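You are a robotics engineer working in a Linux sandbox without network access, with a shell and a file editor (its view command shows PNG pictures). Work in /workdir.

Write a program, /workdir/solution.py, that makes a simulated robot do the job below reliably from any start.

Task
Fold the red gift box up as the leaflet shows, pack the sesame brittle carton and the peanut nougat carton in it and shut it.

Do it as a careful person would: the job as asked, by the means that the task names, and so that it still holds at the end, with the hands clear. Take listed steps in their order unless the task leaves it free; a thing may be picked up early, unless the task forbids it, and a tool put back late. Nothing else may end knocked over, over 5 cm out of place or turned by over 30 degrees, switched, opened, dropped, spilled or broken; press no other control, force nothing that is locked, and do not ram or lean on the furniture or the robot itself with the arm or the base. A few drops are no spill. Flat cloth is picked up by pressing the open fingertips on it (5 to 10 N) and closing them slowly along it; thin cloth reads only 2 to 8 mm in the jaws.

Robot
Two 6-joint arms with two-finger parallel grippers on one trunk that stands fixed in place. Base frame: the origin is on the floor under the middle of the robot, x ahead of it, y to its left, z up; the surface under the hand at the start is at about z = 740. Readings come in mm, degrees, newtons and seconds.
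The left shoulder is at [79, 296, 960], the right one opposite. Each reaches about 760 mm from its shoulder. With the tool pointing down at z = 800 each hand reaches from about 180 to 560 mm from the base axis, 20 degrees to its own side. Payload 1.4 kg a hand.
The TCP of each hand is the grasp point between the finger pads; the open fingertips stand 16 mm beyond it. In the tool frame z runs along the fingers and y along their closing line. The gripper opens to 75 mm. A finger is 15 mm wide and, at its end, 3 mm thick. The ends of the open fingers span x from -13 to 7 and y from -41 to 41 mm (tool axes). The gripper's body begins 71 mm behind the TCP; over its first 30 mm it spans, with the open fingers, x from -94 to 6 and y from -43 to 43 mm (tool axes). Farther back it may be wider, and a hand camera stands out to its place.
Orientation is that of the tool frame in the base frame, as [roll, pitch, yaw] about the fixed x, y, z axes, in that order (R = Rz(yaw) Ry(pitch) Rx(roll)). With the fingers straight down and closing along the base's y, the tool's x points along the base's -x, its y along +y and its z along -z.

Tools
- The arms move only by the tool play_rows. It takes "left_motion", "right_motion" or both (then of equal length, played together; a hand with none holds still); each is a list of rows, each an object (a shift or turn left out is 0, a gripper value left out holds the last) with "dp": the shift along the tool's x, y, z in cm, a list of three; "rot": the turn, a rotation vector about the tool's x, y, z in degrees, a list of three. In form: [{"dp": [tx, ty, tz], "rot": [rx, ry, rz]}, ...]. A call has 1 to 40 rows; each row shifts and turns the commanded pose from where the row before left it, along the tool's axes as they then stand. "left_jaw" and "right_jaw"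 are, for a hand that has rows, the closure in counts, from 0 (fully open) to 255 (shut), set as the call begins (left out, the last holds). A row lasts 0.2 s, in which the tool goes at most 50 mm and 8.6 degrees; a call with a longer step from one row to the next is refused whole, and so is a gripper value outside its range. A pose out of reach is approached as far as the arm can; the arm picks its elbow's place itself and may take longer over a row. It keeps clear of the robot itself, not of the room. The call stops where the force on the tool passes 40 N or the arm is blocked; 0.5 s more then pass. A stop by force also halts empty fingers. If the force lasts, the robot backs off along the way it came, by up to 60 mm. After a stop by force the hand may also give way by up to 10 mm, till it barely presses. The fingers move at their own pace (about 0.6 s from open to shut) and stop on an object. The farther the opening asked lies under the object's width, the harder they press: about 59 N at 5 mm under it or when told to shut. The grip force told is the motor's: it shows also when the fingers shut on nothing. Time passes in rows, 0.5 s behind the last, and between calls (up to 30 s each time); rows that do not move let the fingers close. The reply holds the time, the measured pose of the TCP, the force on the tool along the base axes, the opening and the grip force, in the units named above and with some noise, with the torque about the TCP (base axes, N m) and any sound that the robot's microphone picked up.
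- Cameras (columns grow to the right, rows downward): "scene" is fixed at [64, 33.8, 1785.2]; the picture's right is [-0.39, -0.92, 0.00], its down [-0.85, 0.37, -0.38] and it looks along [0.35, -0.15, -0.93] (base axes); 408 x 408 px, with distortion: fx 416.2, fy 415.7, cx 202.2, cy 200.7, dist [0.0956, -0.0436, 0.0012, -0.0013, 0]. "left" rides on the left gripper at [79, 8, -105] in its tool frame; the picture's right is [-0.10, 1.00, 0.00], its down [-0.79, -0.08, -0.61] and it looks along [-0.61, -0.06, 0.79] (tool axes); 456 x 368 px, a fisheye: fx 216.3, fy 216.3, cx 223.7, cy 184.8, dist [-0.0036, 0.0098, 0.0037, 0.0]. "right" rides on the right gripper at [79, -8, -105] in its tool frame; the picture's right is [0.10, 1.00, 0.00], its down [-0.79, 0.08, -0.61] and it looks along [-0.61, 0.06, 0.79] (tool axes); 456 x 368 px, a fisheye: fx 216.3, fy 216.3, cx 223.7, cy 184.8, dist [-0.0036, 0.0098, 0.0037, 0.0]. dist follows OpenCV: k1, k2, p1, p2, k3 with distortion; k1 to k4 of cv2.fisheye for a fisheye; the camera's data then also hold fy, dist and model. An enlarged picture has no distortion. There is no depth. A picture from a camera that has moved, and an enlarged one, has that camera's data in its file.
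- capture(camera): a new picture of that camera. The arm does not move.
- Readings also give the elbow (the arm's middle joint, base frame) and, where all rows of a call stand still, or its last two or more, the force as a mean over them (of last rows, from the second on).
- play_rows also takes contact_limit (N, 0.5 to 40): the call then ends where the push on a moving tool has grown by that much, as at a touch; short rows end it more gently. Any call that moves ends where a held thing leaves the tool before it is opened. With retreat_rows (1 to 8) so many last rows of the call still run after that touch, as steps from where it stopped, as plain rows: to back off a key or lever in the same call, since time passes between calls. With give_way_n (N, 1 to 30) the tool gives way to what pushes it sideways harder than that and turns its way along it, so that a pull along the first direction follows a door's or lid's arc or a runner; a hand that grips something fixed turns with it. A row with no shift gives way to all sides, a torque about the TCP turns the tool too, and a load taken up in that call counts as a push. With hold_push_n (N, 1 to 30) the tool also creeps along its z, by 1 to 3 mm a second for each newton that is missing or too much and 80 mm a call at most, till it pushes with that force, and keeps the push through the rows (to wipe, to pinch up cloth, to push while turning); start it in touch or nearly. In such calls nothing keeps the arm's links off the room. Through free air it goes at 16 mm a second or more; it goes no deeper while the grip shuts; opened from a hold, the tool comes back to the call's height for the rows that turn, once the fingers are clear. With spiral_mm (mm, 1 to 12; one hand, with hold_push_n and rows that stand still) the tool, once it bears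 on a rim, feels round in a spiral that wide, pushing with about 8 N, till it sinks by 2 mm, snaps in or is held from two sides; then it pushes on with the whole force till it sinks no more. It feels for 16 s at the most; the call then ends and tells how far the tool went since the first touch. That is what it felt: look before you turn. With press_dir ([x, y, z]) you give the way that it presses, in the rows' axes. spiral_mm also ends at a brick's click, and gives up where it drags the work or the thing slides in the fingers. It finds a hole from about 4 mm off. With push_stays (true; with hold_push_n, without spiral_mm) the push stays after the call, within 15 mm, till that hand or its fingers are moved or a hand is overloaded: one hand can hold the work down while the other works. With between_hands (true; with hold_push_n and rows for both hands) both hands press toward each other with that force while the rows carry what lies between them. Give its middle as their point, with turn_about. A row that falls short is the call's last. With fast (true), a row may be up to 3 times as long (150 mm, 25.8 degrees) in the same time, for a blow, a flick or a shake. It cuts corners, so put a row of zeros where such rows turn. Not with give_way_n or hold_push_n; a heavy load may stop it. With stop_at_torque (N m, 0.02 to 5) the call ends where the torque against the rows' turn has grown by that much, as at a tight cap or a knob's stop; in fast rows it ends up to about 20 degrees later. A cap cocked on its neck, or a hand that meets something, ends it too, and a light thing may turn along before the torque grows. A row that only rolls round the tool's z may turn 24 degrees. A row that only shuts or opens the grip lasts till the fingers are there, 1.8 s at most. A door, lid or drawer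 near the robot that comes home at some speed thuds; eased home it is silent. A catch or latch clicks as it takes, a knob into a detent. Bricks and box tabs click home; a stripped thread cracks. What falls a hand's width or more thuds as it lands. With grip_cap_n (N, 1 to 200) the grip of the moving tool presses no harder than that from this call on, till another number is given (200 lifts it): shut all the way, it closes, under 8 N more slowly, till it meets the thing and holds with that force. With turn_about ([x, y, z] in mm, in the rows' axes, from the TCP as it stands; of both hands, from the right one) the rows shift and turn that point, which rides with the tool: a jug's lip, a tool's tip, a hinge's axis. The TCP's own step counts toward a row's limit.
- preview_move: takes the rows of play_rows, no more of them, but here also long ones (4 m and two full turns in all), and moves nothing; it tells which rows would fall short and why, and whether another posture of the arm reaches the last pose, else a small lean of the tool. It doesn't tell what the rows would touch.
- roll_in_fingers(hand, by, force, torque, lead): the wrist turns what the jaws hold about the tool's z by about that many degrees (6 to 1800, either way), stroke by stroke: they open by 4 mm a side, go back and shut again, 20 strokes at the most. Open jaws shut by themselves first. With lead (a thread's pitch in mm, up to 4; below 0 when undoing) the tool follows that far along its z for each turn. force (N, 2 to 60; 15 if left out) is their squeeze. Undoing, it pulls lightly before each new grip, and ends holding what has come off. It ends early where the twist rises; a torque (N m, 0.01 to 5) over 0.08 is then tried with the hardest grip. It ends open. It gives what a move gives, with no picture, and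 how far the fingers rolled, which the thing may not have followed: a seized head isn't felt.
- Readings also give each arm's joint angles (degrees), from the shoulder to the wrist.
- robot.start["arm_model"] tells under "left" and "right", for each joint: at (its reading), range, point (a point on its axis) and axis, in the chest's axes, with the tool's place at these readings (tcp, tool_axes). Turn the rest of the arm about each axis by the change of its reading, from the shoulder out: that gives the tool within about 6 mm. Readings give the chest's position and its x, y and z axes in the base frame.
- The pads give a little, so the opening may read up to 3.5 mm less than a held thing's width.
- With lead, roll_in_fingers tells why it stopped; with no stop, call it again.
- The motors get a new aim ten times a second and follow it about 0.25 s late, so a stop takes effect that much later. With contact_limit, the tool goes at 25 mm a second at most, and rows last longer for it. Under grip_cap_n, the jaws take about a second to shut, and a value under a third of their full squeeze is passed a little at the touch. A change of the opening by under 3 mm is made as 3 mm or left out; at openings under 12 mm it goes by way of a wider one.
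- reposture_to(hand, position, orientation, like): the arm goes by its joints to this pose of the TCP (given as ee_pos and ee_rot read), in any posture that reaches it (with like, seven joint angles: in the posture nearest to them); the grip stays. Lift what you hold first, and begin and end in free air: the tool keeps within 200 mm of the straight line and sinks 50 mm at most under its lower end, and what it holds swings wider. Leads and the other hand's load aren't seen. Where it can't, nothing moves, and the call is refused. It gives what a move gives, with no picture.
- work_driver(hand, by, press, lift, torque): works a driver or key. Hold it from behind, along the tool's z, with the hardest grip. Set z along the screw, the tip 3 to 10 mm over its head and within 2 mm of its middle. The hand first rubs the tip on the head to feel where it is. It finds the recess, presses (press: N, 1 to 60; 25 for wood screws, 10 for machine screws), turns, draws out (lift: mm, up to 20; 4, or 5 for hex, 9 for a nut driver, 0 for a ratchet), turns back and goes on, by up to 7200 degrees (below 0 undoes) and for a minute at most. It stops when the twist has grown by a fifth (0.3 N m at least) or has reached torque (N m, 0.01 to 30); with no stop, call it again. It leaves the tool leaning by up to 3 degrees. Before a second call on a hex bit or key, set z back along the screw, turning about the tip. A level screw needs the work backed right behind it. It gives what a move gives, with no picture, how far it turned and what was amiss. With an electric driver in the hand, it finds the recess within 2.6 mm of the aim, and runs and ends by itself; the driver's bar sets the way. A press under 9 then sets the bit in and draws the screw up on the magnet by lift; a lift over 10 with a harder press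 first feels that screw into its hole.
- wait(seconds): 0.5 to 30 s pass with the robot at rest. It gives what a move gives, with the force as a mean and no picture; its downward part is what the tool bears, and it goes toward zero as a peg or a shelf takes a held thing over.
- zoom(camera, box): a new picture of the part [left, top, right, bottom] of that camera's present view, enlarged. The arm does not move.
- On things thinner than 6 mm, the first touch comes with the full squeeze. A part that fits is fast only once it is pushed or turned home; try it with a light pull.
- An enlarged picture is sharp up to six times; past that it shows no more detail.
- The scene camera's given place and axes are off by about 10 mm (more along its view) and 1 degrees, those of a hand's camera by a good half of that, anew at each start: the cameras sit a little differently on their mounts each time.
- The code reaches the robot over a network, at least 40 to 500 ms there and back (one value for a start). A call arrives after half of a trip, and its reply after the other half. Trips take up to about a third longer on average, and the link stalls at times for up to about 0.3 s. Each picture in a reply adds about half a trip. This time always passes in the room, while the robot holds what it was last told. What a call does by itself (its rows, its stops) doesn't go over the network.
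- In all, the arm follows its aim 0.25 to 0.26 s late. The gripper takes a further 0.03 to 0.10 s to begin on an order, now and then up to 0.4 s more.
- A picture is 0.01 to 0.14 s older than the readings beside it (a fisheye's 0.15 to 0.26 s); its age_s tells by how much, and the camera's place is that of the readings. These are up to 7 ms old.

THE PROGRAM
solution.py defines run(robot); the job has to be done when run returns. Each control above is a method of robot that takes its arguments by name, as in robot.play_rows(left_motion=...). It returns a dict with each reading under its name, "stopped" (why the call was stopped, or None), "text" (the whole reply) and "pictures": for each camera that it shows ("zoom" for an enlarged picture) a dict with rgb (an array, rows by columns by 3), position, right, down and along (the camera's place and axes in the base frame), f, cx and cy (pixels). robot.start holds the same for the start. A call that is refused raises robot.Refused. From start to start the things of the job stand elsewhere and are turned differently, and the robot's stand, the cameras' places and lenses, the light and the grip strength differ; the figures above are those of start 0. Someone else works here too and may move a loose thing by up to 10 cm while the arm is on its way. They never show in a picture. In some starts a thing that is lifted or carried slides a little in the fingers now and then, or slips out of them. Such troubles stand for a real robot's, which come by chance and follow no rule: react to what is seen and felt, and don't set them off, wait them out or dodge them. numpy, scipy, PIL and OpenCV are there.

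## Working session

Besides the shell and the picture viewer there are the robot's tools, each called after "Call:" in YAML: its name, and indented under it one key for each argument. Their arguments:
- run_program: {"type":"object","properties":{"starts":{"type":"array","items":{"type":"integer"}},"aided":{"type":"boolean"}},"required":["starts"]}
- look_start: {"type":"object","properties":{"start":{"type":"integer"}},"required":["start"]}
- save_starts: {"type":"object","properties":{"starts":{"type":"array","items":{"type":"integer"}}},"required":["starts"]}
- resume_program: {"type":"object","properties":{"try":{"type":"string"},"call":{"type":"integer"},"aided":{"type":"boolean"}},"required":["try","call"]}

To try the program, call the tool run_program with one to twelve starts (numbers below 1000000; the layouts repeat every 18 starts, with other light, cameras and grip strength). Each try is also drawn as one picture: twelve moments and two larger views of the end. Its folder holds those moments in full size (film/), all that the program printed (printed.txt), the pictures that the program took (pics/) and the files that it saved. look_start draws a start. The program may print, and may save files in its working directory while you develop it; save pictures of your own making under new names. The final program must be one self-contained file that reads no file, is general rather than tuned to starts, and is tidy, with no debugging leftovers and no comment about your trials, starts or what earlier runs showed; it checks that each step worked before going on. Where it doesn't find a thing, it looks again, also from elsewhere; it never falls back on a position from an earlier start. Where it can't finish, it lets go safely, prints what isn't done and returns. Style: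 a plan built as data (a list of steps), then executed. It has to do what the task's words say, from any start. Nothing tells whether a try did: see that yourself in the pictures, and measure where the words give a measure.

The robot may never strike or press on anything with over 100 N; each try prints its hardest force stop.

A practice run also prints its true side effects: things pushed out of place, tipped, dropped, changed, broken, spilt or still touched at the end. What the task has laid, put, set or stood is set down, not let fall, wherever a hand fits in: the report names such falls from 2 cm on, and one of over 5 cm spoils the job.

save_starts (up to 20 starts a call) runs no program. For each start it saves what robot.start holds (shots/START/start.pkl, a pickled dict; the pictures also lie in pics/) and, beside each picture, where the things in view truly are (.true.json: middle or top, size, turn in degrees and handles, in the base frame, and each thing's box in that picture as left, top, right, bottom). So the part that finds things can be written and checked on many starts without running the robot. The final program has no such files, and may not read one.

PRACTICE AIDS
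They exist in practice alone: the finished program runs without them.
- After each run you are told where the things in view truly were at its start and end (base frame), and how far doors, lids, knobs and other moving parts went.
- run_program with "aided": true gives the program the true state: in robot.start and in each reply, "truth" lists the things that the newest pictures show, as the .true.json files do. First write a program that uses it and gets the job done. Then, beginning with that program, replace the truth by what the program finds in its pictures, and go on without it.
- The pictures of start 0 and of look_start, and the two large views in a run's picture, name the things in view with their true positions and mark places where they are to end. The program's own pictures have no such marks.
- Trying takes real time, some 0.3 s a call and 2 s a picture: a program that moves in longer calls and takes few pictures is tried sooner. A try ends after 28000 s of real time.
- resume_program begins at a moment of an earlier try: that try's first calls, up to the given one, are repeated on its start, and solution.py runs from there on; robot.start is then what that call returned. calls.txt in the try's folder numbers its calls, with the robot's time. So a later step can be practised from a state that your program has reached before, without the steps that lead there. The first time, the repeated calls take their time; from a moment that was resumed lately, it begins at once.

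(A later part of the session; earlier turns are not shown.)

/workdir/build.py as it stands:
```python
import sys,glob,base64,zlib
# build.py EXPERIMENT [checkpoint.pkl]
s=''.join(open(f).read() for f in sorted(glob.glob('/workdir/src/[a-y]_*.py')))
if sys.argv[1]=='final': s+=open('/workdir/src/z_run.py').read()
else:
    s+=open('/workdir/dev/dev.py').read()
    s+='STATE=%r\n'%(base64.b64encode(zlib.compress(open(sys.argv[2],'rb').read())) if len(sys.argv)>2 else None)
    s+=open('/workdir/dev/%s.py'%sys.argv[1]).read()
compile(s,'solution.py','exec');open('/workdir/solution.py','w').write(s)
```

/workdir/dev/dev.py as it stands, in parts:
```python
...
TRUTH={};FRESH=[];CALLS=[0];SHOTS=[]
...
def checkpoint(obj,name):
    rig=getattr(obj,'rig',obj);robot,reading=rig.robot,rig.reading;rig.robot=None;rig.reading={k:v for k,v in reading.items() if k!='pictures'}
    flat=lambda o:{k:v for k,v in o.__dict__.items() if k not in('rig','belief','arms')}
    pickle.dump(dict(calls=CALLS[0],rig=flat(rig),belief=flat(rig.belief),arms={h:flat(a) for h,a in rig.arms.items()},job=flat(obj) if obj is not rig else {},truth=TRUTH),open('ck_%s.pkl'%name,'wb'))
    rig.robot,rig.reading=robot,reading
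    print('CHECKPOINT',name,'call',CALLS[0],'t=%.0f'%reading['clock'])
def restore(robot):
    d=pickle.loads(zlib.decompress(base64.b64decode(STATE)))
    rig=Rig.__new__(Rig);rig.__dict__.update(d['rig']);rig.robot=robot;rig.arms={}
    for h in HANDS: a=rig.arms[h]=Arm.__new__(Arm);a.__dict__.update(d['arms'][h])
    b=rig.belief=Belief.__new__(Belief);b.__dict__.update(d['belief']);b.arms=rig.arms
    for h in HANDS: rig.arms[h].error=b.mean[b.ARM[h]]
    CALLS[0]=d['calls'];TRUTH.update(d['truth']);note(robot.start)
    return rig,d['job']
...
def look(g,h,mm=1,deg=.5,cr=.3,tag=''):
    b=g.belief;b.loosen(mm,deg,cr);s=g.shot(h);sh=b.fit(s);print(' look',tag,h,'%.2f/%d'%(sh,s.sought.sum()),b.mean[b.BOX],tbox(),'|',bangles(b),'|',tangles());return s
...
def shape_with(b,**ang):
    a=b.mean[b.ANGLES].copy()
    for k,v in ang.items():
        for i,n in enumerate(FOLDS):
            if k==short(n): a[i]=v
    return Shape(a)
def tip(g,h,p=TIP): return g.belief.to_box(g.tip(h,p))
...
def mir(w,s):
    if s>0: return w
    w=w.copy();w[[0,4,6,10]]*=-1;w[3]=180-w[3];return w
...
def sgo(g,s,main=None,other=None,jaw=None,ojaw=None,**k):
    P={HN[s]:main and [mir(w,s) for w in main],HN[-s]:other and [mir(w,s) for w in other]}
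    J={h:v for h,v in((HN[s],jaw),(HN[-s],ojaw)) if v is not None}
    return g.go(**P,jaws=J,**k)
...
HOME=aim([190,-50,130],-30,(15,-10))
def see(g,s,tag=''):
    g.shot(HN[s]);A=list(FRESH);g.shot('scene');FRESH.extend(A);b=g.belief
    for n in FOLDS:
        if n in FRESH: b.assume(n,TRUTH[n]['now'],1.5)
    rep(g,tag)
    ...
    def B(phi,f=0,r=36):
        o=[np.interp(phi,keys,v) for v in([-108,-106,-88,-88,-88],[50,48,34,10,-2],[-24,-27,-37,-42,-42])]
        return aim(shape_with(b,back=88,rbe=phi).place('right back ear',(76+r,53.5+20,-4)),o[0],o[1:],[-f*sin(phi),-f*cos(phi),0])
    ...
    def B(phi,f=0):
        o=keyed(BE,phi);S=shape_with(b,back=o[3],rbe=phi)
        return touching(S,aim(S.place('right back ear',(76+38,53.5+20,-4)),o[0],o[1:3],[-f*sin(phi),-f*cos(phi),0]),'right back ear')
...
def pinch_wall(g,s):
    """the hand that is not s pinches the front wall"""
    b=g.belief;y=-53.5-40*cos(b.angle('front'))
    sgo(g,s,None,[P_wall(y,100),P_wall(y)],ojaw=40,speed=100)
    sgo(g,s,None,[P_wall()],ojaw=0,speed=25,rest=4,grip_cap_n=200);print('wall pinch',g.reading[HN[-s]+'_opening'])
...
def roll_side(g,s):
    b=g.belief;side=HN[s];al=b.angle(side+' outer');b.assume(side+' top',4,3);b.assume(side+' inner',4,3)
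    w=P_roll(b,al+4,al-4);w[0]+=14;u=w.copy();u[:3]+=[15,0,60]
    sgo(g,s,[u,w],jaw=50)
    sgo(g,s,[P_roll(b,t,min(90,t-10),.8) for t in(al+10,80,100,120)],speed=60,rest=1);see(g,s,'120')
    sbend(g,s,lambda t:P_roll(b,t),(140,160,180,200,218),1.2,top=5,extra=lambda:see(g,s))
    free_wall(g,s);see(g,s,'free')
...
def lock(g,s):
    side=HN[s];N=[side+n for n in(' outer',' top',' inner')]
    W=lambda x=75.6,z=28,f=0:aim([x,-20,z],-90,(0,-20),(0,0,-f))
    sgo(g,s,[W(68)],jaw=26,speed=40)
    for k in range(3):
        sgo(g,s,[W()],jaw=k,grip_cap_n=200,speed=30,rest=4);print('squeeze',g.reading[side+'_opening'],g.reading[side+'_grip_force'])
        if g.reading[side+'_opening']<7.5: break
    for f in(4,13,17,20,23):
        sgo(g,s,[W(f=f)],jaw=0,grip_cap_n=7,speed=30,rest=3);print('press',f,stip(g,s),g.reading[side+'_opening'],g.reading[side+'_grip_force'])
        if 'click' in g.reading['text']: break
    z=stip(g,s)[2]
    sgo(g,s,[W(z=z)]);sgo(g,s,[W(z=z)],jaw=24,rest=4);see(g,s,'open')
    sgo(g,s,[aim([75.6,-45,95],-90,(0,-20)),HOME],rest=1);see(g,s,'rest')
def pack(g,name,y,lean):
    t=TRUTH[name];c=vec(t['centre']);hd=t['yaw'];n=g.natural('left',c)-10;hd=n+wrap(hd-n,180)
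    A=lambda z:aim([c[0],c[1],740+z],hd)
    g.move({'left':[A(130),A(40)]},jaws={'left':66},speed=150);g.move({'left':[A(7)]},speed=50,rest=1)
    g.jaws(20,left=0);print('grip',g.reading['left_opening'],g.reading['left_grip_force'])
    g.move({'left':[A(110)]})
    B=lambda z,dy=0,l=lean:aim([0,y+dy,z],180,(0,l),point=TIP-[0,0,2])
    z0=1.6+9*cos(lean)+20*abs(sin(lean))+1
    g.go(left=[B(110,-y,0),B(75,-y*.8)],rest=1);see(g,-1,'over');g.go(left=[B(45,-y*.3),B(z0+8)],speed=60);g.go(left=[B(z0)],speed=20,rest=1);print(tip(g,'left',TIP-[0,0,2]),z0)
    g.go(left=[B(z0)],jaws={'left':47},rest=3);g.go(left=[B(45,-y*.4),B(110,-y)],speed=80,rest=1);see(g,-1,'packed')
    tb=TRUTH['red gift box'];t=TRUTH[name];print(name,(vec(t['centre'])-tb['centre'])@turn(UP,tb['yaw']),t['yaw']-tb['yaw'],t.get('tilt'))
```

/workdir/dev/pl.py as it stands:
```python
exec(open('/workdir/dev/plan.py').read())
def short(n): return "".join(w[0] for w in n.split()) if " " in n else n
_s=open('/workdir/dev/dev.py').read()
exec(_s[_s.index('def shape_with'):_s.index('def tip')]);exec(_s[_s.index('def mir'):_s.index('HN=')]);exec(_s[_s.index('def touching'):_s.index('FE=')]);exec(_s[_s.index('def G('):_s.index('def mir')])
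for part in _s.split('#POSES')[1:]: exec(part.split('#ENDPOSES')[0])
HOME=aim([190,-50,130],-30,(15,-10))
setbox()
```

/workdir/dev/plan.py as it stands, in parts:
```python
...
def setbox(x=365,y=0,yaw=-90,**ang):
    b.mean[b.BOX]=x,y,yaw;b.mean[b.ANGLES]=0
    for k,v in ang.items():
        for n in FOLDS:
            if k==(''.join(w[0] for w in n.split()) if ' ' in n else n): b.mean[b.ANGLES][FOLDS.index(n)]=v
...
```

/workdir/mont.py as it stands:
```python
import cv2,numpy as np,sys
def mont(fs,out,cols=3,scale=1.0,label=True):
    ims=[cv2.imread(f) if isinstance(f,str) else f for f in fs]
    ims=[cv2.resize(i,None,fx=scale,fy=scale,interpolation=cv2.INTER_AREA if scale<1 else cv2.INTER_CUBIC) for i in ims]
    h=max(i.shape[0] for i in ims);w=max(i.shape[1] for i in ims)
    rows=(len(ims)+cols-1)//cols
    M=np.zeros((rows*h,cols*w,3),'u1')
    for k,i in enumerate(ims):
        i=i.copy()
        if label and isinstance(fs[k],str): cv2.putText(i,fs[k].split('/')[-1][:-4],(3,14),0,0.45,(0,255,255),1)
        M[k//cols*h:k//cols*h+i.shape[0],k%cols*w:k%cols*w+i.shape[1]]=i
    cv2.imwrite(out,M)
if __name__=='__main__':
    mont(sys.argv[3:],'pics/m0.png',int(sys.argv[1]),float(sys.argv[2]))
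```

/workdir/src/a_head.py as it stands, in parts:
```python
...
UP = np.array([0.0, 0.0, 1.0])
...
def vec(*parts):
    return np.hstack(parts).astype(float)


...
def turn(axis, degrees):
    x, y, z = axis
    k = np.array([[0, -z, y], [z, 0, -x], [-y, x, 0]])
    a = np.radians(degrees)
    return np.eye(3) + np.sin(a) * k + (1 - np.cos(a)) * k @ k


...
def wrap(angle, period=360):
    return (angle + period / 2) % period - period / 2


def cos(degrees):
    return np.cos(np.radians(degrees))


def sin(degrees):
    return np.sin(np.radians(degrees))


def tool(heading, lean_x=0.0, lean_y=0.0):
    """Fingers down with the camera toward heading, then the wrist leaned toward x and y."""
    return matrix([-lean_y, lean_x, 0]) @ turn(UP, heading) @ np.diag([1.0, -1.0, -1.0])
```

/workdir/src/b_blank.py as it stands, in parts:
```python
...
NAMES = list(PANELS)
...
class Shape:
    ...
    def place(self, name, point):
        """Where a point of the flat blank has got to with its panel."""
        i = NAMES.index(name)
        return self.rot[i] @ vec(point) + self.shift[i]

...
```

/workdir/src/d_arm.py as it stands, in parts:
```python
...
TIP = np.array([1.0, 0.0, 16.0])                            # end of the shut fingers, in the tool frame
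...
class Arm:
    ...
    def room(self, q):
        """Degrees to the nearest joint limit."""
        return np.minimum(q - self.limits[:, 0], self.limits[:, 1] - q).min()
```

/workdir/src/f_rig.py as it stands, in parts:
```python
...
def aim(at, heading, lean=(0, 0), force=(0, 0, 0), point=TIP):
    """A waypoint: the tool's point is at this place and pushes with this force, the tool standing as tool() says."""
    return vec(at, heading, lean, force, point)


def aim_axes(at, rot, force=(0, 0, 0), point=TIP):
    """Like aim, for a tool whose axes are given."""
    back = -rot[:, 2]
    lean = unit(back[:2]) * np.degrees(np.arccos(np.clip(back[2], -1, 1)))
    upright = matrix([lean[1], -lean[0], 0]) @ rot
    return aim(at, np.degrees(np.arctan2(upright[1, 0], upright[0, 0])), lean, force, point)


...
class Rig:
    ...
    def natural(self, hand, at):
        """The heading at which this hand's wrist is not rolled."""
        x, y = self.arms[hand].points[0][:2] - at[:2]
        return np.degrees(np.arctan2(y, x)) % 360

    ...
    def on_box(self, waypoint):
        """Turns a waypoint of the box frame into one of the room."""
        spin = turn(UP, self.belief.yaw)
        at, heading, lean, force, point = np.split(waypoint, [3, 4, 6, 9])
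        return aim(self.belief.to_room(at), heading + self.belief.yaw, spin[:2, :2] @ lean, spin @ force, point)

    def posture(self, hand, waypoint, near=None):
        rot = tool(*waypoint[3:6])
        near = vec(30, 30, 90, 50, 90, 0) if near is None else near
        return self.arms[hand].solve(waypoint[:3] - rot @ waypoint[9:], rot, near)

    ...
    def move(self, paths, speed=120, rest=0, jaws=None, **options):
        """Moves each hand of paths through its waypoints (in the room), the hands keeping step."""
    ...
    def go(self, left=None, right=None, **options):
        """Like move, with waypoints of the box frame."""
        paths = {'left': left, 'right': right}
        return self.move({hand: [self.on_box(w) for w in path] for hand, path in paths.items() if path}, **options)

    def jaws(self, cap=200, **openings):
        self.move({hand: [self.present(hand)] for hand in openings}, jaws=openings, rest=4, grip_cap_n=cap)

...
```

Call:
resume_program:
  try: "044_start14"
  call: 283
  aided: true

```text
start 14: the program ran to its end; ended at 549 s after 84 calls; force stops 1, the hardest at 40 N; side effects: none; picture: runs/047_start14/film.png
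truly, at the start (base frame, mm): red gift box middle [423.0, 9.0, 741.0], turned -83.0 degrees; sesame brittle carton middle [407.0, 272.0, 749.0], turned 161.0 degrees; red gift box inside top [427.0, 9.0, 742.0], turned -83.0 degrees; peanut nougat carton middle [515.0, 231.0, 749.0], turned -90.0 degrees; price ticket middle [436.0, -440.0, 768.0], turned -90.0 degrees; ticket rest middle [435.0, -440.0, 749.0], turned -90.0 degrees; catch cup middle [385.0, -549.0, 757.0], turned -82.0 degrees; wheel housing middle [515.0, -540.0, 783.0], turned -96.0 degrees; red gift box left inner wall middle [403.0, 177.0, 741.0], turned to 0.0 degrees (shut 90.0, open 0.0); red gift box left wall top middle [406.0, 147.0, 741.0], turned to 0.0 degrees (shut 90.0, open 0.0); red gift box left front ear middle [331.0, 98.0, 741.0], turned to -0.0 degrees (shut 90.0, open 0.0); red gift box left outer wall middle [410.0, 116.0, 741.0], turned to -0.0 degrees (shut 90.0, open 0.0); green lead middle [422.0, 440.0, 742.0]; dispenser stand middle [483.0, -680.0, 790.0], turned -90.0 degrees; red gift box left back ear middle [491.0, 117.0, 741.0], turned to 0.0 degrees (shut 90.0, open 0.0); red gift box front wall middle [342.0, -1.0, 741.0], turned to 0.0 degrees (shut 90.0, open 0.0)
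truly, at the end (base frame, mm): red gift box middle [368.0, -51.0, 741.0], turned -99.0 degrees; sesame brittle carton middle [394.0, -52.0, 751.0], turned 82.0 degrees; red gift box inside top [372.0, -51.0, 742.0], turned -99.0 degrees; peanut nougat carton middle [366.0, -12.0, 792.0], turned -87.0 degrees; red gift box right lid wing middle [432.0, -152.0, 849.0], turned to 23.2 degrees (shut 90.0, open 0.0); red gift box right wall top middle [357.0, -126.0, 800.0], turned to 74.2 degrees (shut 90.0, open 0.0); red gift box right outer wall middle [356.0, -128.0, 770.0], turned to 89.5 degrees (shut 90.0, open 0.0); red gift box right inner wall middle [357.0, -122.0, 772.0], turned to 102.0 degrees (shut 90.0, open 0.0); red gift box lid middle [452.0, -64.0, 843.0], turned to -30.7 degrees (shut 90.0, open 0.0); red gift box left wall top middle [380.0, 25.0, 799.0], turned to 88.7 degrees (shut 90.0, open 0.0); red gift box front wall middle [315.0, -42.0, 770.0], turned to 89.9 degrees (shut 90.0, open 0.0); red gift box back wall middle [422.0, -59.0, 770.0], turned to 87.5 degrees (shut 90.0, open 0.0); red gift box tuck flap middle [494.0, -70.0, 908.0], turned to 0.1 degrees (shut 90.0, open 0.0); red gift box left outer wall middle [380.0, 27.0, 770.0], turned to 89.5 degrees (shut 90.0, open 0.0); red gift box left inner wall middle [380.0, 22.0, 771.0], turned to 91.5 degrees (shut 90.0, open 0.0); red gift box left lid wing middle [467.0, 27.0, 844.0], turned to 0.0 degrees (shut 90.0, open 0.0)
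truly, parts that move: red gift box left inner wall turns from 90 (shut) to 0 (open) degrees: 0 at the start, 0 to 107.1 on the way, 91.5 at the end; red gift box left wall top turns from 90 (shut) to 0 (open) degrees: 0 at the start, 0 to 95 on the way, 88.7 at the end; red gift box left front ear turns from 90 (shut) to 0 (open) degrees: -0 at the start, -0 to 89.6 on the way, 89.5 at the end; red gift box left outer wall turns from 90 (shut) to 0 (open) degrees: -0 at the start, -0 to 90.1 on the way, 89.5 at the end; red gift box left back ear turns from 90 (shut) to 0 (open) degrees: 0 at the start, 0 to 89.5 on the way, 89.5 at the end; red gift box front wall turns from 90 (shut) to 0 (open) degrees: 0 at the start, 0 to 89.9 on the way, 89.9 at the end; red gift box back wall turns from 90 (shut) to 0 (open) degrees: 84.1 at the start, 84.1 to 87.5 on the way, 87.5 at the end; red gift box right inner wall turns from 90 (shut) to 0 (open) degrees: 1.2 at the start, 1.1 to 102.9 on the way, 102 at the end
90.4 rt=103.3 ri=18.9 rfe=90.0 rbe=90.0 rw=23.3 ([384.0, -6.0, 741.0], -90.0, 0)
squeeze 7.9 51.2
squeeze 7.6 48.9
squeeze 7.4 32.1
press 4 [ 71.9 -19.7  29.9] 7.7 7.6
press 13 [ 72.5 -20.5  28.9] 7.7 6.8
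press 17 [ 72.6 -21.2  28. ] 7.9 8.1
press 20 [ 73.2 -22.3  25.5] 7.9 8.4
press 23 [ 73.6 -23.   22.3] 8.1 9.1
open t=496  front=89.9 back=87.3 lid=-27.9 lo=89.5 lt=87.8 li=92.0 ro=89.5 rt=73.9 ri=102.9 rfe=89.5 rbe=89.5 rw=23.2 ([379.0, -2.0, 741.0], -86.0, 0)
rest t=500  front=89.9 lid=-27.9 lo=89.5 lt=87.8 li=92.0 ro=89.5 rt=73.9 ri=102.9 rfe=89.5 rbe=89.5 rw=23.2 ([379.0, -2.0, 741.0], -86.0, 0)
 look  right 0.99/163 [378.8  -2.1 -86.5] ([379.0, -2.0, 741.0], -86.0, 0) | front=89.4(1.0) back=87.7(0.8) lid=-27.6(1.1) lo=89.4(1.5) lt=87.8(1.5) li=92.0(1.5) lfe=89.5(1.6) lbe=89.5(1.5) ro=89.6(1.5) rt=73.9(1.5) ri=102.9(1.5) rfe=89.5(1.5) rbe=89.5(1.5) rw=23.2(1.5) | front=89.9 lid=-27.9 lo=89.5 lt=87.8 li=92.0 ro=89.5 rt=73.9 ri=102.9 rfe=89.5 rbe=89.5 rw=23.2
CHECKPOINT inner2 call 339 t=500
grip 37.4 16.3
over t=515  front=89.9 back=87.3 lid=-27.9 lo=89.5 lt=87.8 li=92.0 ro=89.5 rt=73.9 ri=102.9 rbe=89.5 rw=23.2 ([379.0, -2.0, 741.0], -86.0, 0)
[-1.5 26.3 14.2] 17.05417689812205
packed t=522  front=89.9 back=87.3 lid=-28.0 lo=89.5 lt=87.8 li=92.0 ro=89.5 rt=74.1 ri=102.5 rbe=89.4 rw=23.2 ([381.0, -7.0, 741.0], -88.0, 0)
sesame brittle carton [-2.1 25.1 10. ] 181.0 0
grip 37.3 16.7
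over t=538  front=89.9 back=87.4 lid=-30.7 lo=89.5 lt=87.8 li=92.0 ro=89.5 rt=74.0 ri=102.6 rbe=89.5 rw=23.2 ([368.0, -51.0, 741.0], -99.0, 0)
[ 6.5 -9.8 44. ] 14.295874637875443
   >> 362 stopped in row 1 (left hand): the force on the tool passed its limit at 40 N (the readings are from after the stop); the commanded pose is now the measured one ['stopped in row 1 (left hand): the force on the tool passed its limit at 40 N (the readings are from after the stop); the commanded pose is now the measured one']
packed t=546  front=89.9 back=87.5 lid=-30.7 lo=89.5 lt=88.7 li=91.5 ro=89.5 rt=74.2 ri=102.0 rw=23.2 ([368.0, -51.0, 741.0], -99.0, 0)
peanut nougat carton [-38.2  -8.1  51. ] 12.0 27
 look  left 0.06/195 [378.8  -2.1 -86.5] ([368.0, -51.0, 741.0], -99.0, 0) | front=89.9(1.5) back=87.5(1.5) lid=-30.7(1.5) lo=89.5(1.5) lt=88.7(1.5) li=91.5(1.5) lfe=89.5(1.6) lbe=89.5(1.6) ro=89.5(1.5) rt=74.2(1.5) ri=102.0(1.5) rfe=89.5(1.6) rbe=89.5(1.5) rw=23.2(1.5) | front=89.9 back=87.5 lid=-30.7 lo=89.5 lt=88.7 li=91.5 ro=89.5 rt=74.2 ri=102.0 rw=23.2
CHECKPOINT packed call 367 t=549
```

```bash
cd /workdir && cut -c1-220 runs/047_start14/printed.txt | head -32; python3 mont.py 4 0.8 $(ls runs/047_start14/pics/*left.png | tail -5)  $(ls runs/047_start14/pics/*right.png | tail -4 | head -3)
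```

```text
squeeze 5.8 36.4
press 4 [ 74.  -17.2  23.6] 6.3 8.4
press 13 [ 74.6 -17.8  22.6] 6.3 9.1
   >> 288 None ['heard: click, click']
press 17 [ 75.4 -18.7  21. ] 6.5 9.3
open t=446  front=88.2 back=86.8 lid=-27.5 lo=89.6 lt=88.1 li=92.3 lfe=89.5 ro=46.1 rt=7.3 ri=1.2 rfe=85.6 ([387.0, -5.0, 741.0], -87.0, 0)
rest t=450  front=88.2 lid=-27.5 lo=89.6 lt=88.1 li=92.3 ro=46.1 rt=7.3 ri=1.2 rfe=85.6 rbe=83.9 rw=23.3 ([387.0, -5.0, 741.0], -87.0, 0)
 look  left 0.97/128 [383.8  -4.  -87. ] ([387.0, -5.0, 741.0], -87.0, 0) | front=87.4(1.3) back=87.0(1.0) lid=-27.3(1.4) lo=89.6(1.5) lt=88.1(1.5) li=92.3(1.5) lfe=89.5(1.5) lbe=89.6(1.5) ro=46.1(1.5) rt=7.3(1.5) rfe=85
CHECKPOINT inner1 call 296 t=450
wall pinch 1.3
 look  right 0.89/113 [381.5  -4.8 -86.8] ([381.0, -3.0, 742.0], -87.0, 1) | front=87.6(1.2) back=87.0(0.8) lid=-27.4(1.1) lo=89.2(1.3) lt=88.1(1.6) li=92.3(1.6) lfe=89.5(1.6) lbe=89.6(1.6) ro=46.5(0.7) rt=7.8(1.3) ri=1.
120 t=462  front=89.8 back=87.1 lo=89.6 lt=88.1 li=92.2 lbe=89.5 ro=90.4 rt=18.1 ri=10.1 rfe=90.0 rbe=90.0 rw=23.3 ([382.0, -3.0, 742.0], -87.0, 1)
    140 f=1.2 lag=-1.3 [-0.5  1.8  2.3] [ 1.7 -2.1  1.7]
 t=464  front=89.8 back=87.1 lo=89.6 lt=88.1 li=92.2 lbe=89.5 ro=90.4 rt=36.0 ri=13.8 rfe=90.0 rbe=90.0 rw=23.3 ([382.0, -3.0, 742.0], -87.0, 1)
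    160 f=1.0 lag=-1.9 [-1.3  1.7  2.8] [ 3.2 -2.3  1.1]
 t=466  front=89.8 back=87.1 lo=89.6 lt=88.1 li=92.2 lbe=89.5 ro=90.4 rt=58.3 ri=13.2 rfe=90.0 rbe=90.0 rw=23.3 ([382.0, -3.0, 742.0], -87.0, 1)
    180 f=0.8 lag=-2.0 [-2.3  1.3  2.3] [ 1.7 -2.   2.2]
 t=467  front=89.9 back=87.1 lo=89.6 lt=88.0 li=92.2 lbe=89.5 ro=90.4 rt=79.7 ri=11.8 rfe=90.0 rbe=90.0 rw=23.3 ([382.0, -3.0, 742.0], -87.0, 1)
    200 f=0.6 lag=-1.3 [-1.4  1.4  1.1] [ 0.9 -2.   2.7]
 t=469  front=89.9 back=87.1 lo=89.6 lt=88.0 li=92.2 lbe=89.5 ro=90.4 rt=99.9 ri=10.6 rfe=90.0 rbe=90.0 rw=23.3 ([382.0, -3.0, 742.0], -87.0, 1)
    218 f=0.4 lag=2.6 [ 2.9 -0.2 -1.3] [ 1.2 -0.7  3.5]
 t=470  front=89.9 back=87.1 lo=89.6 lt=88.0 li=92.2 lbe=89.5 ro=90.4 rt=103.8 ri=20.3 rfe=90.0 rbe=90.0 rw=23.3 ([382.0, -3.0, 742.0], -87.0, 1)
free t=475  front=89.9 back=87.1 lid=-27.9 lo=89.6 lt=88.0 li=92.2 ro=90.4 rt=103.3 ri=18.9 rfe=90.0 rbe=90.0 rw=23.3 ([384.0, -6.0, 741.0], -90.0, 0)
squeeze 7.9 51.2
squeeze 7.6 48.9
squeeze 7.4 32.1
press 4 [ 71.9 -19.7  29.9] 7.7 7.6
press 13 [ 72.5 -20.5  28.9] 7.7 6.8
press 17 [ 72.6 -21.2  28. ] 7.9 8.1
press 20 [ 73.2 -22.3  25.5] 7.9 8.4
press 23 [ 73.6 -23.   22.3] 8.1 9.1
open t=496  front=89.9 back=87.3 lid=-27.9 lo=89.5 lt=87.8 li=92.0 ro=89.5 rt=73.9 ri=102.9 rfe=89.5 rbe=89.5 rw=23.2 ([379.0, -2.0, 741.0], -86.0, 0)
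```

View /workdir/pics/m0.png

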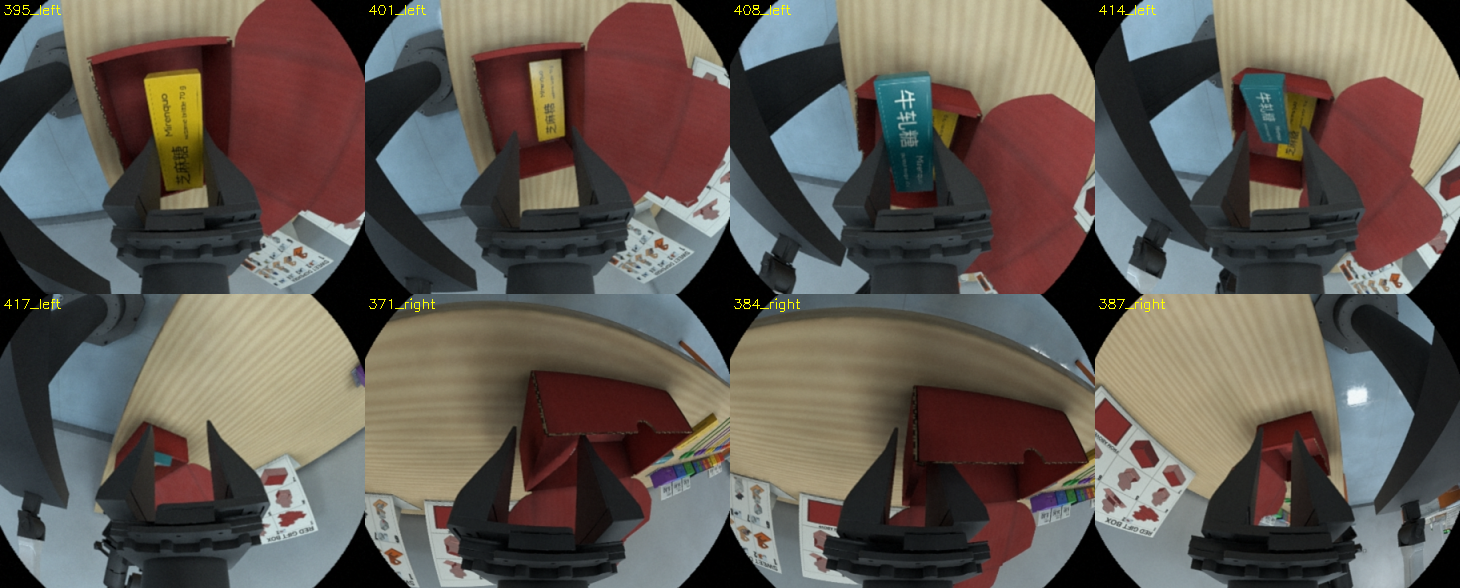

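```bash
cd /workdir && python3 - <<'E'
s=open('dev/dev.py').read()
s=s.replace("""    W=lambda x=75.6,z=28,f=0:aim([x,-20,z],-90,(0,-20),(0,0,-f))
    sgo(g,s,[W(68)],jaw=26,speed=40)""","""    W=lambda x=75.6,z=16,f=0:aim([x,-20,z],-90,(0,-20),(0,0,-f))
    sgo(g,s,[W(68,26),W(68)],jaw=26,speed=40)""").replace("if g.reading[side+'_opening']<7.5","if g.reading[side+'_opening']<6.7").replace("for f in(4,13,17,20,23)","for f in(4,13,16,19,22)")
s=s.replace("g.go(left=[B(110,-y,0),B(75,-y*.8)],rest=1);see(g,-1,'over')","g.go(left=[aim([-240,-30,120],180),B(110,-y-10,0),B(80,-y*.8)],rest=1,speed=150);look(g,'left',2,1);see(g,-1,'over')")
s=s.replace("g.move({'left':[A(130),A(40)]}","g.go(left=[aim([-240,-30,130],180)],speed=150);g.move({'left':[A(130),A(40)]}")
open('dev/dev.py','w').write(s)
E
cat > dev/i6.py <<'E'
def run(robot):
    g,_=restore(robot);b=g.belief
    pinch_wall(g,1);look(g,'right',4,1);roll_side(g,1);checkpoint(g,'rolled');lock(g,1);look(g,'right',4,1);checkpoint(g,'inner2')
    pack(g,'sesame brittle carton',26,-17);pack(g,'peanut nougat carton',-23,8)
    g.go(left=[mir(HOME,-1)],rest=1);look(g,'left',3,1);checkpoint(g,'packed')
E
python3 build.py i6 runs/047_start14/ck_inner1.pkl
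```

```text
(no output)
```

Call:
resume_program:
  try: "047_start14"
  call: 296
  aided: true

```text
start 14: the program crashed; ended at 548 s after 68 calls; force stops 0; side effects: gift brittle is still touched; picture: runs/048_start14/film.png
truly, at the start (base frame, mm): red gift box middle [423.0, 9.0, 741.0], turned -83.0 degrees; sesame brittle carton middle [407.0, 272.0, 749.0], turned 161.0 degrees; red gift box inside top [427.0, 9.0, 742.0], turned -83.0 degrees; peanut nougat carton middle [515.0, 231.0, 749.0], turned -90.0 degrees; price ticket middle [436.0, -440.0, 768.0], turned -90.0 degrees; ticket rest middle [435.0, -440.0, 749.0], turned -90.0 degrees; catch cup middle [385.0, -549.0, 757.0], turned -82.0 degrees; wheel housing middle [515.0, -540.0, 783.0], turned -96.0 degrees; red gift box left inner wall middle [403.0, 177.0, 741.0], turned to 0.0 degrees (shut 90.0, open 0.0); red gift box left wall top middle [406.0, 147.0, 741.0], turned to 0.0 degrees (shut 90.0, open 0.0); red gift box left front ear middle [331.0, 98.0, 741.0], turned to -0.0 degrees (shut 90.0, open 0.0); red gift box left outer wall middle [410.0, 116.0, 741.0], turned to -0.0 degrees (shut 90.0, open 0.0); green lead middle [422.0, 440.0, 742.0]; dispenser stand middle [483.0, -680.0, 790.0], turned -90.0 degrees; red gift box left back ear middle [491.0, 117.0, 741.0], turned to 0.0 degrees (shut 90.0, open 0.0); red gift box front wall middle [342.0, -1.0, 741.0], turned to 0.0 degrees (shut 90.0, open 0.0)
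truly, at the end (base frame, mm): red gift box middle [391.0, -4.0, 741.0], turned -88.0 degrees; sesame brittle carton middle [415.0, 2.0, 750.0], turned 95.0 degrees; red gift box inside top [395.0, -4.0, 742.0], turned -88.0 degrees; peanut nougat carton middle [370.0, -5.0, 751.0], turned -88.0 degrees; red gift box front wall middle [338.0, -5.0, 769.0], turned to 89.9 degrees (shut 90.0, open 0.0); red gift box back wall middle [445.0, -2.0, 770.0], turned to 89.1 degrees (shut 90.0, open 0.0); red gift box right inner wall middle [394.0, -77.0, 770.0], turned to 88.0 degrees (shut 90.0, open 0.0); red gift box left outer wall middle [389.0, 75.0, 770.0], turned to 89.5 degrees (shut 90.0, open 0.0); red gift box left wall top middle [389.0, 73.0, 799.0], turned to 87.8 degrees (shut 90.0, open 0.0); red gift box right outer wall middle [394.0, -82.0, 770.0], turned to 89.5 degrees (shut 90.0, open 0.0); red gift box right wall top middle [394.0, -80.0, 799.0], turned to 91.3 degrees (shut 90.0, open 0.0); red gift box lid middle [471.0, -1.0, 845.0], turned to -28.0 degrees (shut 90.0, open 0.0); red gift box right lid wing middle [467.0, -91.0, 850.0], turned to 23.2 degrees (shut 90.0, open 0.0); red gift box left lid wing middle [468.0, 90.0, 846.0], turned to 0.6 degrees (shut 90.0, open 0.0); red gift box tuck flap middle [509.0, 0.0, 913.0], turned to 0.1 degrees (shut 90.0, open 0.0); catch cup middle [385.0, -549.0, 757.0], turned -82.0 degrees
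truly, parts that move: red gift box left inner wall turns from 90 (shut) to 0 (open) degrees: 0 at the start, 0 to 107.1 on the way, 92 at the end; red gift box left wall top turns from 90 (shut) to 0 (open) degrees: 0 at the start, 0 to 95 on the way, 87.8 at the end; red gift box left front ear turns from 90 (shut) to 0 (open) degrees: -0 at the start, -0 to 89.6 on the way, 89.5 at the end; red gift box left outer wall turns from 90 (shut) to 0 (open) degrees: -0 at the start, -0 to 90.1 on the way, 89.5 at the end; red gift box left back ear turns from 90 (shut) to 0 (open) degrees: 0 at the start, 0 to 89.5 on the way, 89.5 at the end; red gift box front wall turns from 90 (shut) to 0 (open) degrees: 0 at the start, 0 to 90.2 on the way, 89.9 at the end; red gift box back wall turns from 90 (shut) to 0 (open) degrees: 84.1 at the start, 84.1 to 89.1 on the way, 89.1 at the end; red gift box right inner wall turns from 90 (shut) to 0 (open) degrees: 1.2 at the start, 1.1 to 101.2 on the way, 88 at the end
89.5(1.6) ro=89.2(1.2) rt=84.6(1.6) ri=94.6(1.6) rfe=89.5(1.6) rbe=89.5(1.6) rw=23.0(0.9) | front=89.9 back=87.4 lid=-28.0 lo=89.5 lt=87.8 li=92.0 ro=89.5 rt=84.6 ri=94.6 rbe=89.5 rw=23.2
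over t=516  front=89.9 back=87.4 lid=-28.0 lo=89.5 lt=87.8 li=92.0 ro=89.5 rt=84.6 ri=94.6 rbe=89.5 rw=23.2 ([386.0, -1.0, 741.0], -86.0, 0)
   >> 348 None ['heard: click, click']
[-1.  27.5 13.3] 17.05417689812205
packed t=525  front=89.9 back=88.9 lid=-28.0 lo=89.6 lt=87.8 li=92.0 ro=89.5 rt=91.3 ri=88.0 rbe=89.5 rw=23.2 ([388.0, -4.0, 741.0], -88.0, 0)
sesame brittle carton [-4.2 23.2 10. ] 182.0 0
grip 37.3 16.4
 look  left 0.81/185 [387.   -2.9 -88.2] ([388.0, -4.0, 741.0], -88.0, 0) | front=89.1(0.6) back=88.5(0.6) lid=-27.3(0.9) lo=88.2(0.2) lt=87.8(1.5) li=92.0(1.5) lfe=88.3(0.6) lbe=88.2(0.6) ro=89.4(1.5) rt=91.3(1.5) ri=88.0(1.5) rfe=89.5(1.6) rbe=89.5(1.5) rw=23.3(1.0) | front=89.9 back=88.9 lid=-28.0 lo=89.6 lt=87.8 li=92.0 ro=89.5 rt=91.3 ri=88.0 rw=23.2
over t=542  front=89.9 back=88.9 lid=-28.0 lo=89.6 lt=87.8 li=92.0 ro=89.5 rt=91.3 ri=88.0 rw=23.2 ([388.0, -4.0, 741.0], -88.0, 0)
[ -1.3 -16.1  23. ] 14.295874637875443
Traceback (most recent call last):
  File "solution.py", line 1018, in run
    pack(g,'sesame brittle carton',26,-17);pack(g,'peanut nougat carton',-23,8)
                                           ~~~~^^^^^^^^^^^^^^^^^^^^^^^^^^^^^^^^
  File "solution.py", line 1012, in pack
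    g.go(left=[B(z0)],jaws={'left':47},rest=3);g.go(left=[B(45,-y*.4),B(110,-y)],speed=80,rest=1);see(g,-1,'packed')
                                               ~~~~^^^^^^^^^^^^^^^^^^^^^^^^^^^^^^^^^^^^^^^^^^^^^^
  File "solution.py", line 640, in go
    return self.move({hand: [self.on_box(w) for w in path] for hand, path in paths.items() if path}, **options)
           ~~~~~~~~~^^^^^^^^^^^^^^^^^^^^^^^^^^^^^^^^^^^^^^^^^^^^^^^^^^^^^^^^^^^^^^^^^^^^^^^^^^^^^^^^^^^^^^^^^^^
  File "solution.py", line 622, in move
    rows[hand].append(self.row(hand, plan[k - 1] + t * (plan[k] - plan[k - 1])))
                      ~~~~~~~~^^^^^^^^^^^^^^^^^^^^^^^^^^^^^^^^^^^^^^^^^^^^^^^^^
  File "solution.py", line 596, in row
    raise GiveUp(f'the {hand} hand cannot reach {np.round(waypoint[:6])}')
<run_path>.GiveUp: the left hand cannot reach [387.  -3. 850.  92.   8.   0.]
```

```bash
cd /workdir && cut -c1-150 runs/048_start14/printed.txt | sed -n '15,32p'
```

```text
CHECKPOINT rolled call 322 t=475
squeeze 5.9 19.1
press 4 [ 70.6 -17.   18.6] 5.9 18.9
press 13 [ 71.3 -17.7  17.9] 5.9 19.1
press 16 [ 71.6 -18.3  17.5] 5.9 19.2
press 19 [ 71.6 -18.7  16.9] 6.1 19.2
press 22 [ 72.4 -20.   16.1] 6.1 19.5
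open t=493  front=89.9 back=87.4 lid=-28.0 lo=89.5 lt=87.8 li=92.0 ro=89.5 rt=84.6 ri=94.6 rfe=89.5 rbe=89.5 rw=23.2 ([386.0, -1.0, 741.0], -86.0, 0)
rest t=497  front=89.9 lid=-28.0 lo=89.5 lt=87.8 li=92.0 ro=89.5 rt=84.6 ri=94.6 rfe=89.5 rbe=89.5 rw=23.2 ([386.0, -1.0, 741.0], -86.0, 0)
 look  right 0.97/208 [384.9  -1.5 -86.2] ([386.0, -1.0, 741.0], -86.0, 0) | front=89.7(1.0) back=87.6(0.8) lid=-27.6(1.1) lo=89.4(1.4) lt=87.8(1.5) l
CHECKPOINT inner2 call 337 t=497
grip 37.4 16.7
 look  left 0.77/152 [386.5   0.7 -86.6] ([386.0, -1.0, 741.0], -86.0, 0) | front=89.6(0.8) back=87.3(0.7) lid=-26.9(1.0) lo=90.1(0.3) lt=87.9(1.6) li
over t=516  front=89.9 back=87.4 lid=-28.0 lo=89.5 lt=87.8 li=92.0 ro=89.5 rt=84.6 ri=94.6 rbe=89.5 rw=23.2 ([386.0, -1.0, 741.0], -86.0, 0)
   >> 348 None ['heard: click, click']
[-1.  27.5 13.3] 17.05417689812205
packed t=525  front=89.9 back=88.9 lid=-28.0 lo=89.6 lt=87.8 li=92.0 ro=89.5 rt=91.3 ri=88.0 rbe=89.5 rw=23.2 ([388.0, -4.0, 741.0], -88.0, 0)
sesame brittle carton [-4.2 23.2 10. ] 182.0 0
```

```bash
cd /workdir && python3 - <<'E'
s=open('dev/dev.py').read()
s=s.replace("        if g.reading[side+'_opening']<6.7: break","        if g.reading[side+'_opening']<6.7 and g.reading[side+'_grip_force']>30: break")
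i=s.index('def pack(');s=s[:i]+'''def pack(g,name,y,lean):
    t=TRUTH[name];c=vec(t['centre']);hd=t['yaw'];n=g.natural('left',c)-10;hd=n+wrap(hd-n,180)
    pt=TIP-[0,0,2];A=lambda z:aim([c[0],c[1],740+z],hd,14*vec(cos(hd),sin(hd)),point=pt)
    g.go(left=[aim([-240,-30,130],180)],speed=150);g.move({'left':[A(130),A(40)]},jaws={'left':66},speed=150);g.move({'left':[A(9)]},speed=50,rest=1)
    g.jaws(20,left=0);print('grip',g.reading['left_opening'],g.reading['left_grip_force'])
    g.move({'left':[A(110)]})
    B=lambda z,y=y,l=lean:aim_axes([0,y,z],turn((1,0,0),-l)@tool(180,-14,0),point=pt)
    z0=1.6+9*cos(lean)+20*abs(sin(lean))+1
    g.go(left=[B(120,-30,0)+vec(-240,np.zeros(11)),B(95,0,0)],rest=1,speed=150);look(g,'left',2,1);g.go(left=[B(72,y*.8),B(45),B(z0+8)],speed=60);g.go(left=[B(z0)],speed=20,rest=1);print(tip(g,'left',pt),z0)
    g.go(left=[B(z0)],jaws={'left':47},rest=3);g.go(left=[B(45,y*.8),B(70,y*.4,lean/2),B(110,0,0)],speed=80,rest=1);see(g,-1,'packed')
    tb=TRUTH['red gift box'];t=TRUTH[name];print(name,(vec(t['centre'])-tb['centre'])@turn(UP,tb['yaw']),t['yaw']-tb['yaw'],t.get('tilt'))
'''
open('dev/dev.py','w').write(s)
s=open('dev/i6.py').read().replace("pinch_wall(g,1);look(g,'right',4,1);roll_side(g,1);checkpoint(g,'rolled');","");open('dev/i6.py','w').write(s)
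E
python3 build.py i6 runs/048_start14/ck_rolled.pkl
cat > /tmp/p5.py <<'E'
exec(open('/workdir/dev/pl.py').read())
import itertools
base=dict(front=90,back=89,rbe=90,lbe=90,rfe=90,lfe=90,ro=90,lo=90,rt=90,ri=90,lt=90,li=90)
def PT(la,x,s,ga,tk=0):
    S=shape_with(b,back=89,lid=la);R=S.rot[NAMES.index('lid')]@turn(UP,ga)@np.array([[-1,0,0],[0,0,-1],[0,-1,0.]])
    return aim_axes(S.place('lid',(x,111.6+s,.8)),R)
print(np.linalg.det(np.array([[-1,0,0],[0,0,-1],[0,-1,0.]])))
for la in(-28,-15,0,15,30):
  for ga in (0,20,40,60):
    out=[]
    for cx in(290,390):
        setbox(cx,lid=la,**base);w=PT(la,-45,92,ga);q=g.posture('left',g.on_box(w))
        out.append(None if q is None else round(g.arms['left'].room(q)))
    print(la,ga,w[:6],out)
E
python3 /tmp/p5.py
```

```text
1.0
-28 0 [-45.  99. 139. 180.  -0.  29.] [None, None]
-28 20 [ -45.   99.  139. -175.  -21.   28.] [None, None]
-28 40 [ -45.   99.  139. -169.  -42.   24.] [14, None]
-28 60 [ -45.   99.  139. -163.  -62.   17.] [24, 8]
-15 0 [-45.  80. 147. 180.  -0.  16.] [None, None]
-15 20 [ -45.   80.  147. -177.  -20.   15.] [16, None]
-15 40 [ -45.   80.  147. -174.  -40.   13.] [35, 12]
-15 60 [ -45.   80.  147. -171.  -61.   10.] [28, 27]
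0 0 [-45.  56. 151. 180.  -0.   1.] [18, None]
0 20 [ -45.   56.  151. -180.  -20.    1.] [37, 24]
0 40 [ -45.   56.  151. -180.  -40.    1.] [54, 43]
0 60 [ -45.   56.  151. -179.  -60.    1.] [34, 32]
15 0 [-45.  32. 148. 180.  -0. -14.] [36, 30]
15 20 [-45.  32. 148. 178. -20. -13.] [56, 50]
15 40 [-45.  32. 148. 175. -40. -12.] [44, 59]
15 60 [-45.  32. 148. 172. -60.  -8.] [31, 37]
30 0 [-45.  10. 139. 180.  -0. -29.] [50, 53]
30 20 [-45.  10. 139. 175. -21. -28.] [43, 57]
30 40 [-45.  10. 139. 169. -42. -24.] [27, 44]
30 60 [-45.  10. 139. 163. -62. -17.] [16, 36]
```

Call:
resume_program:
  try: "048_start14"
  call: 322
  aided: true

```text
start 14: the program ran to its end; ended at 549 s after 41 calls; force stops 0; side effects: none; picture: runs/049_start14/film.png
truly, at the start (base frame, mm): red gift box middle [423.0, 9.0, 741.0], turned -83.0 degrees; sesame brittle carton middle [407.0, 272.0, 749.0], turned 161.0 degrees; red gift box inside top [427.0, 9.0, 742.0], turned -83.0 degrees; peanut nougat carton middle [515.0, 231.0, 749.0], turned -90.0 degrees; price ticket middle [436.0, -440.0, 768.0], turned -90.0 degrees; ticket rest middle [435.0, -440.0, 749.0], turned -90.0 degrees; catch cup middle [385.0, -549.0, 757.0], turned -82.0 degrees; wheel housing middle [515.0, -540.0, 783.0], turned -96.0 degrees; red gift box left inner wall middle [403.0, 177.0, 741.0], turned to 0.0 degrees (shut 90.0, open 0.0); red gift box left wall top middle [406.0, 147.0, 741.0], turned to 0.0 degrees (shut 90.0, open 0.0); red gift box left front ear middle [331.0, 98.0, 741.0], turned to -0.0 degrees (shut 90.0, open 0.0); red gift box left outer wall middle [410.0, 116.0, 741.0], turned to -0.0 degrees (shut 90.0, open 0.0); green lead middle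 [422.0, 440.0, 742.0]; dispenser stand middle [483.0, -680.0, 790.0], turned -90.0 degrees; red gift box left back ear middle [491.0, 117.0, 741.0], turned to 0.0 degrees (shut 90.0, open 0.0); red gift box front wall middle [342.0, -1.0, 741.0], turned to 0.0 degrees (shut 90.0, open 0.0)
truly, at the end (base frame, mm): red gift box middle [382.0, -1.0, 741.0], turned -85.0 degrees; sesame brittle carton middle [412.0, 2.0, 751.0], turned 93.0 degrees; red gift box inside top [386.0, -1.0, 742.0], turned -85.0 degrees; peanut nougat carton middle [359.0, -4.0, 751.0], turned -85.0 degrees; red gift box left wall top middle [376.0, 75.0, 799.0], turned to 87.8 degrees (shut 90.0, open 0.0); red gift box right wall top middle [388.0, -77.0, 799.0], turned to 89.2 degrees (shut 90.0, open 0.0); red gift box left lid wing middle [455.0, 97.0, 846.0], turned to 0.6 degrees (shut 90.0, open 0.0); red gift box left outer wall middle [376.0, 77.0, 770.0], turned to 89.6 degrees (shut 90.0, open 0.0); red gift box left inner wall middle [376.0, 72.0, 771.0], turned to 92.0 degrees (shut 90.0, open 0.0); red gift box right lid wing middle [462.0, -85.0, 850.0], turned to 23.2 degrees (shut 90.0, open 0.0); red gift box right outer wall middle [389.0, -79.0, 770.0], turned to 89.6 degrees (shut 90.0, open 0.0); red gift box right inner wall middle [388.0, -75.0, 771.0], turned to 91.2 degrees (shut 90.0, open 0.0); red gift box front wall middle [328.0, -6.0, 770.0], turned to 88.9 degrees (shut 90.0, open 0.0); red gift box lid middle [462.0, 5.0, 845.0], turned to -28.4 degrees (shut 90.0, open 0.0); red gift box back wall middle [436.0, 3.0, 770.0], turned to 89.3 degrees (shut 90.0, open 0.0); red gift box tuck flap middle [500.0, 9.0, 913.0], turned to 0.1 degrees (shut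 90.0, open 0.0)
truly, parts that move: red gift box left inner wall turns from 90 (shut) to 0 (open) degrees: 0 at the start, 0 to 92.3 on the way, 92 at the end; red gift box left wall top turns from 90 (shut) to 0 (open) degrees: 0 at the start, 0 to 88.1 on the way, 87.8 at the end; red gift box left front ear turns from 90 (shut) to 0 (open) degrees: -0 at the start, -0 to -0 on the way, -0 at the end; red gift box left outer wall turns from 90 (shut) to 0 (open) degrees: -0 at the start, -0 to 89.6 on the way, 89.6 at the end; red gift box left back ear turns from 90 (shut) to 0 (open) degrees: 0 at the start, 0 to 0 on the way, 0 at the end; red gift box front wall turns from 90 (shut) to 0 (open) degrees: 0 at the start, 0 to 90.2 on the way, 88.9 at the end; red gift box right inner wall turns from 90 (shut) to 0 (open) degrees: 1.2 at the start, 1.1 to 106.4 on the way, 91.2 at the end; red gift box right wall top turns from 90 (shut) to 0 (open) degrees: 7.3 at the start, 7.3 to 103.4 on the way, 89.2 at the end
squeeze 5.6 53.9
press 4 [ 71.  -16.2  19.3] 6.1 9.1
press 13 [ 71.5 -17.4  17.7] 6.3 9.3
   >> 327 None ['heard: click, click']
press 16 [ 72.  -18.1  16.4] 6.3 9.8
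open t=489  front=90.2 back=89.0 lid=-28.1 lo=89.6 lt=87.9 li=92.1 ro=89.6 rt=89.2 ri=91.2 rfe=89.5 rbe=89.5 rw=23.3 ([384.0, -1.0, 741.0], -86.0, 0)
rest t=493  front=90.2 lid=-28.1 lo=89.6 lt=87.9 li=92.1 ro=89.6 rt=89.2 ri=91.2 rfe=89.5 rbe=89.5 rw=23.3 ([384.0, -1.0, 741.0], -86.0, 0)
 look  right 0.98/194 [383.6  -1.  -86.4] ([384.0, -1.0, 741.0], -86.0, 0) | front=90.0(1.0) back=89.5(0.8) lid=-27.6(1.1) lo=89.5(1.4) lt=87.9(1.5) li=92.1(1.5) lfe=89.5(1.6) lbe=89.5(1.5) ro=89.7(1.5) rt=89.2(1.5) ri=91.2(1.5) rfe=89.5(1.5) rbe=89.5(1.5) rw=23.3(1.5) | front=90.2 lid=-28.1 lo=89.6 lt=87.9 li=92.1 ro=89.6 rt=89.2 ri=91.2 rfe=89.5 rbe=89.5 rw=23.3
CHECKPOINT inner2 call 335 t=493
grip 37.3 16.0
 look  left 0.82/163 [384.9  -0.4 -86.5] ([384.0, -1.0, 741.0], -86.0, 0) | front=89.5(0.5) back=89.0(0.6) lid=-27.6(0.9) lo=90.2(0.4) lt=87.9(1.6) li=92.1(1.6) lfe=87.8(0.7) lbe=89.5(1.6) ro=89.7(1.5) rt=89.2(1.6) ri=91.2(1.6) rfe=89.5(1.6) rbe=89.5(1.6) rw=23.4(1.5) | front=90.2 back=89.0 lid=-28.1 lo=89.6 lt=87.9 li=92.1 ro=89.6 rt=89.2 ri=91.2 rbe=89.5 rw=23.3
[-3.5 24.6 11.1] 17.05417689812205
packed t=521  front=90.2 back=88.9 lid=-28.1 lo=89.6 lt=87.9 li=92.1 ro=89.6 rt=89.2 ri=91.2 rbe=89.5 rw=23.2 ([386.0, -1.0, 741.0], -86.0, 0)
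sesame brittle carton [-1.2 25.1 10. ] 179.0 0
grip 37.3 16.8
 look  left 0.84/157 [386.5  -0.7 -86.5] ([386.0, -1.0, 741.0], -86.0, 0) | front=89.3(0.5) back=88.7(0.6) lid=-27.4(0.9) lo=90.3(0.4) lt=87.9(1.5) li=92.1(1.5) lfe=87.5(0.5) lbe=89.5(1.6) ro=89.6(1.5) rt=89.2(1.5) ri=91.2(1.5) rfe=89.5(1.6) rbe=89.5(1.5) rw=23.3(1.5) | front=90.2 back=88.9 lid=-28.1 lo=89.6 lt=87.9 li=92.1 ro=89.6 rt=89.2 ri=91.2 rbe=89.5 rw=23.2
[ -3.2 -24.1   7.8] 14.295874637875443
packed t=545  front=88.9 back=89.3 lid=-28.4 lo=89.6 lt=87.8 li=92.0 ro=89.6 rt=89.2 ri=91.2 rbe=89.5 rw=23.2 ([382.0, -1.0, 741.0], -85.0, 0)
peanut nougat carton [  1.  -23.2  10. ] 0.0 0
 look  left 0.93/141 [381.7  -0.2 -86. ] ([382.0, -1.0, 741.0], -85.0, 0) | front=89.2(1.5) back=89.1(0.9) lid=-28.2(1.4) lo=90.2(1.4) lt=87.8(1.5) li=92.0(1.5) lfe=87.4(0.6) lbe=89.5(1.6) ro=89.4(1.3) rt=89.2(1.5) ri=91.2(1.5) rfe=89.5(1.6) rbe=89.5(1.5) rw=23.3(1.5) | front=88.9 back=89.3 lid=-28.4 lo=89.6 lt=87.8 li=92.0 ro=89.6 rt=89.2 ri=91.2 rw=23.2
CHECKPOINT packed call 363 t=548
```

```bash
cd /workdir && cut -c1-130 runs/049_start14/printed.txt | head -12
```

```text
squeeze 5.6 53.9
press 4 [ 71.  -16.2  19.3] 6.1 9.1
press 13 [ 71.5 -17.4  17.7] 6.3 9.3
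   >> 327 None ['heard: click, click']
press 16 [ 72.  -18.1  16.4] 6.3 9.8
open t=489  front=90.2 back=89.0 lid=-28.1 lo=89.6 lt=87.9 li=92.1 ro=89.6 rt=89.2 ri=91.2 rfe=89.5 rbe=89.5 rw=23.3 ([384.0, -1.0
rest t=493  front=90.2 lid=-28.1 lo=89.6 lt=87.9 li=92.1 ro=89.6 rt=89.2 ri=91.2 rfe=89.5 rbe=89.5 rw=23.3 ([384.0, -1.0, 741.0], 
 look  right 0.98/194 [383.6  -1.  -86.4] ([384.0, -1.0, 741.0], -86.0, 0) | front=90.0(1.0) back=89.5(0.8) lid=-27.6(1.1) lo=89.5
CHECKPOINT inner2 call 335 t=493
grip 37.3 16.0
 look  left 0.82/163 [384.9  -0.4 -86.5] ([384.0, -1.0, 741.0], -86.0, 0) | front=89.5(0.5) back=89.0(0.6) lid=-27.6(0.9) lo=90.2(
[-3.5 24.6 11.1] 17.05417689812205
```

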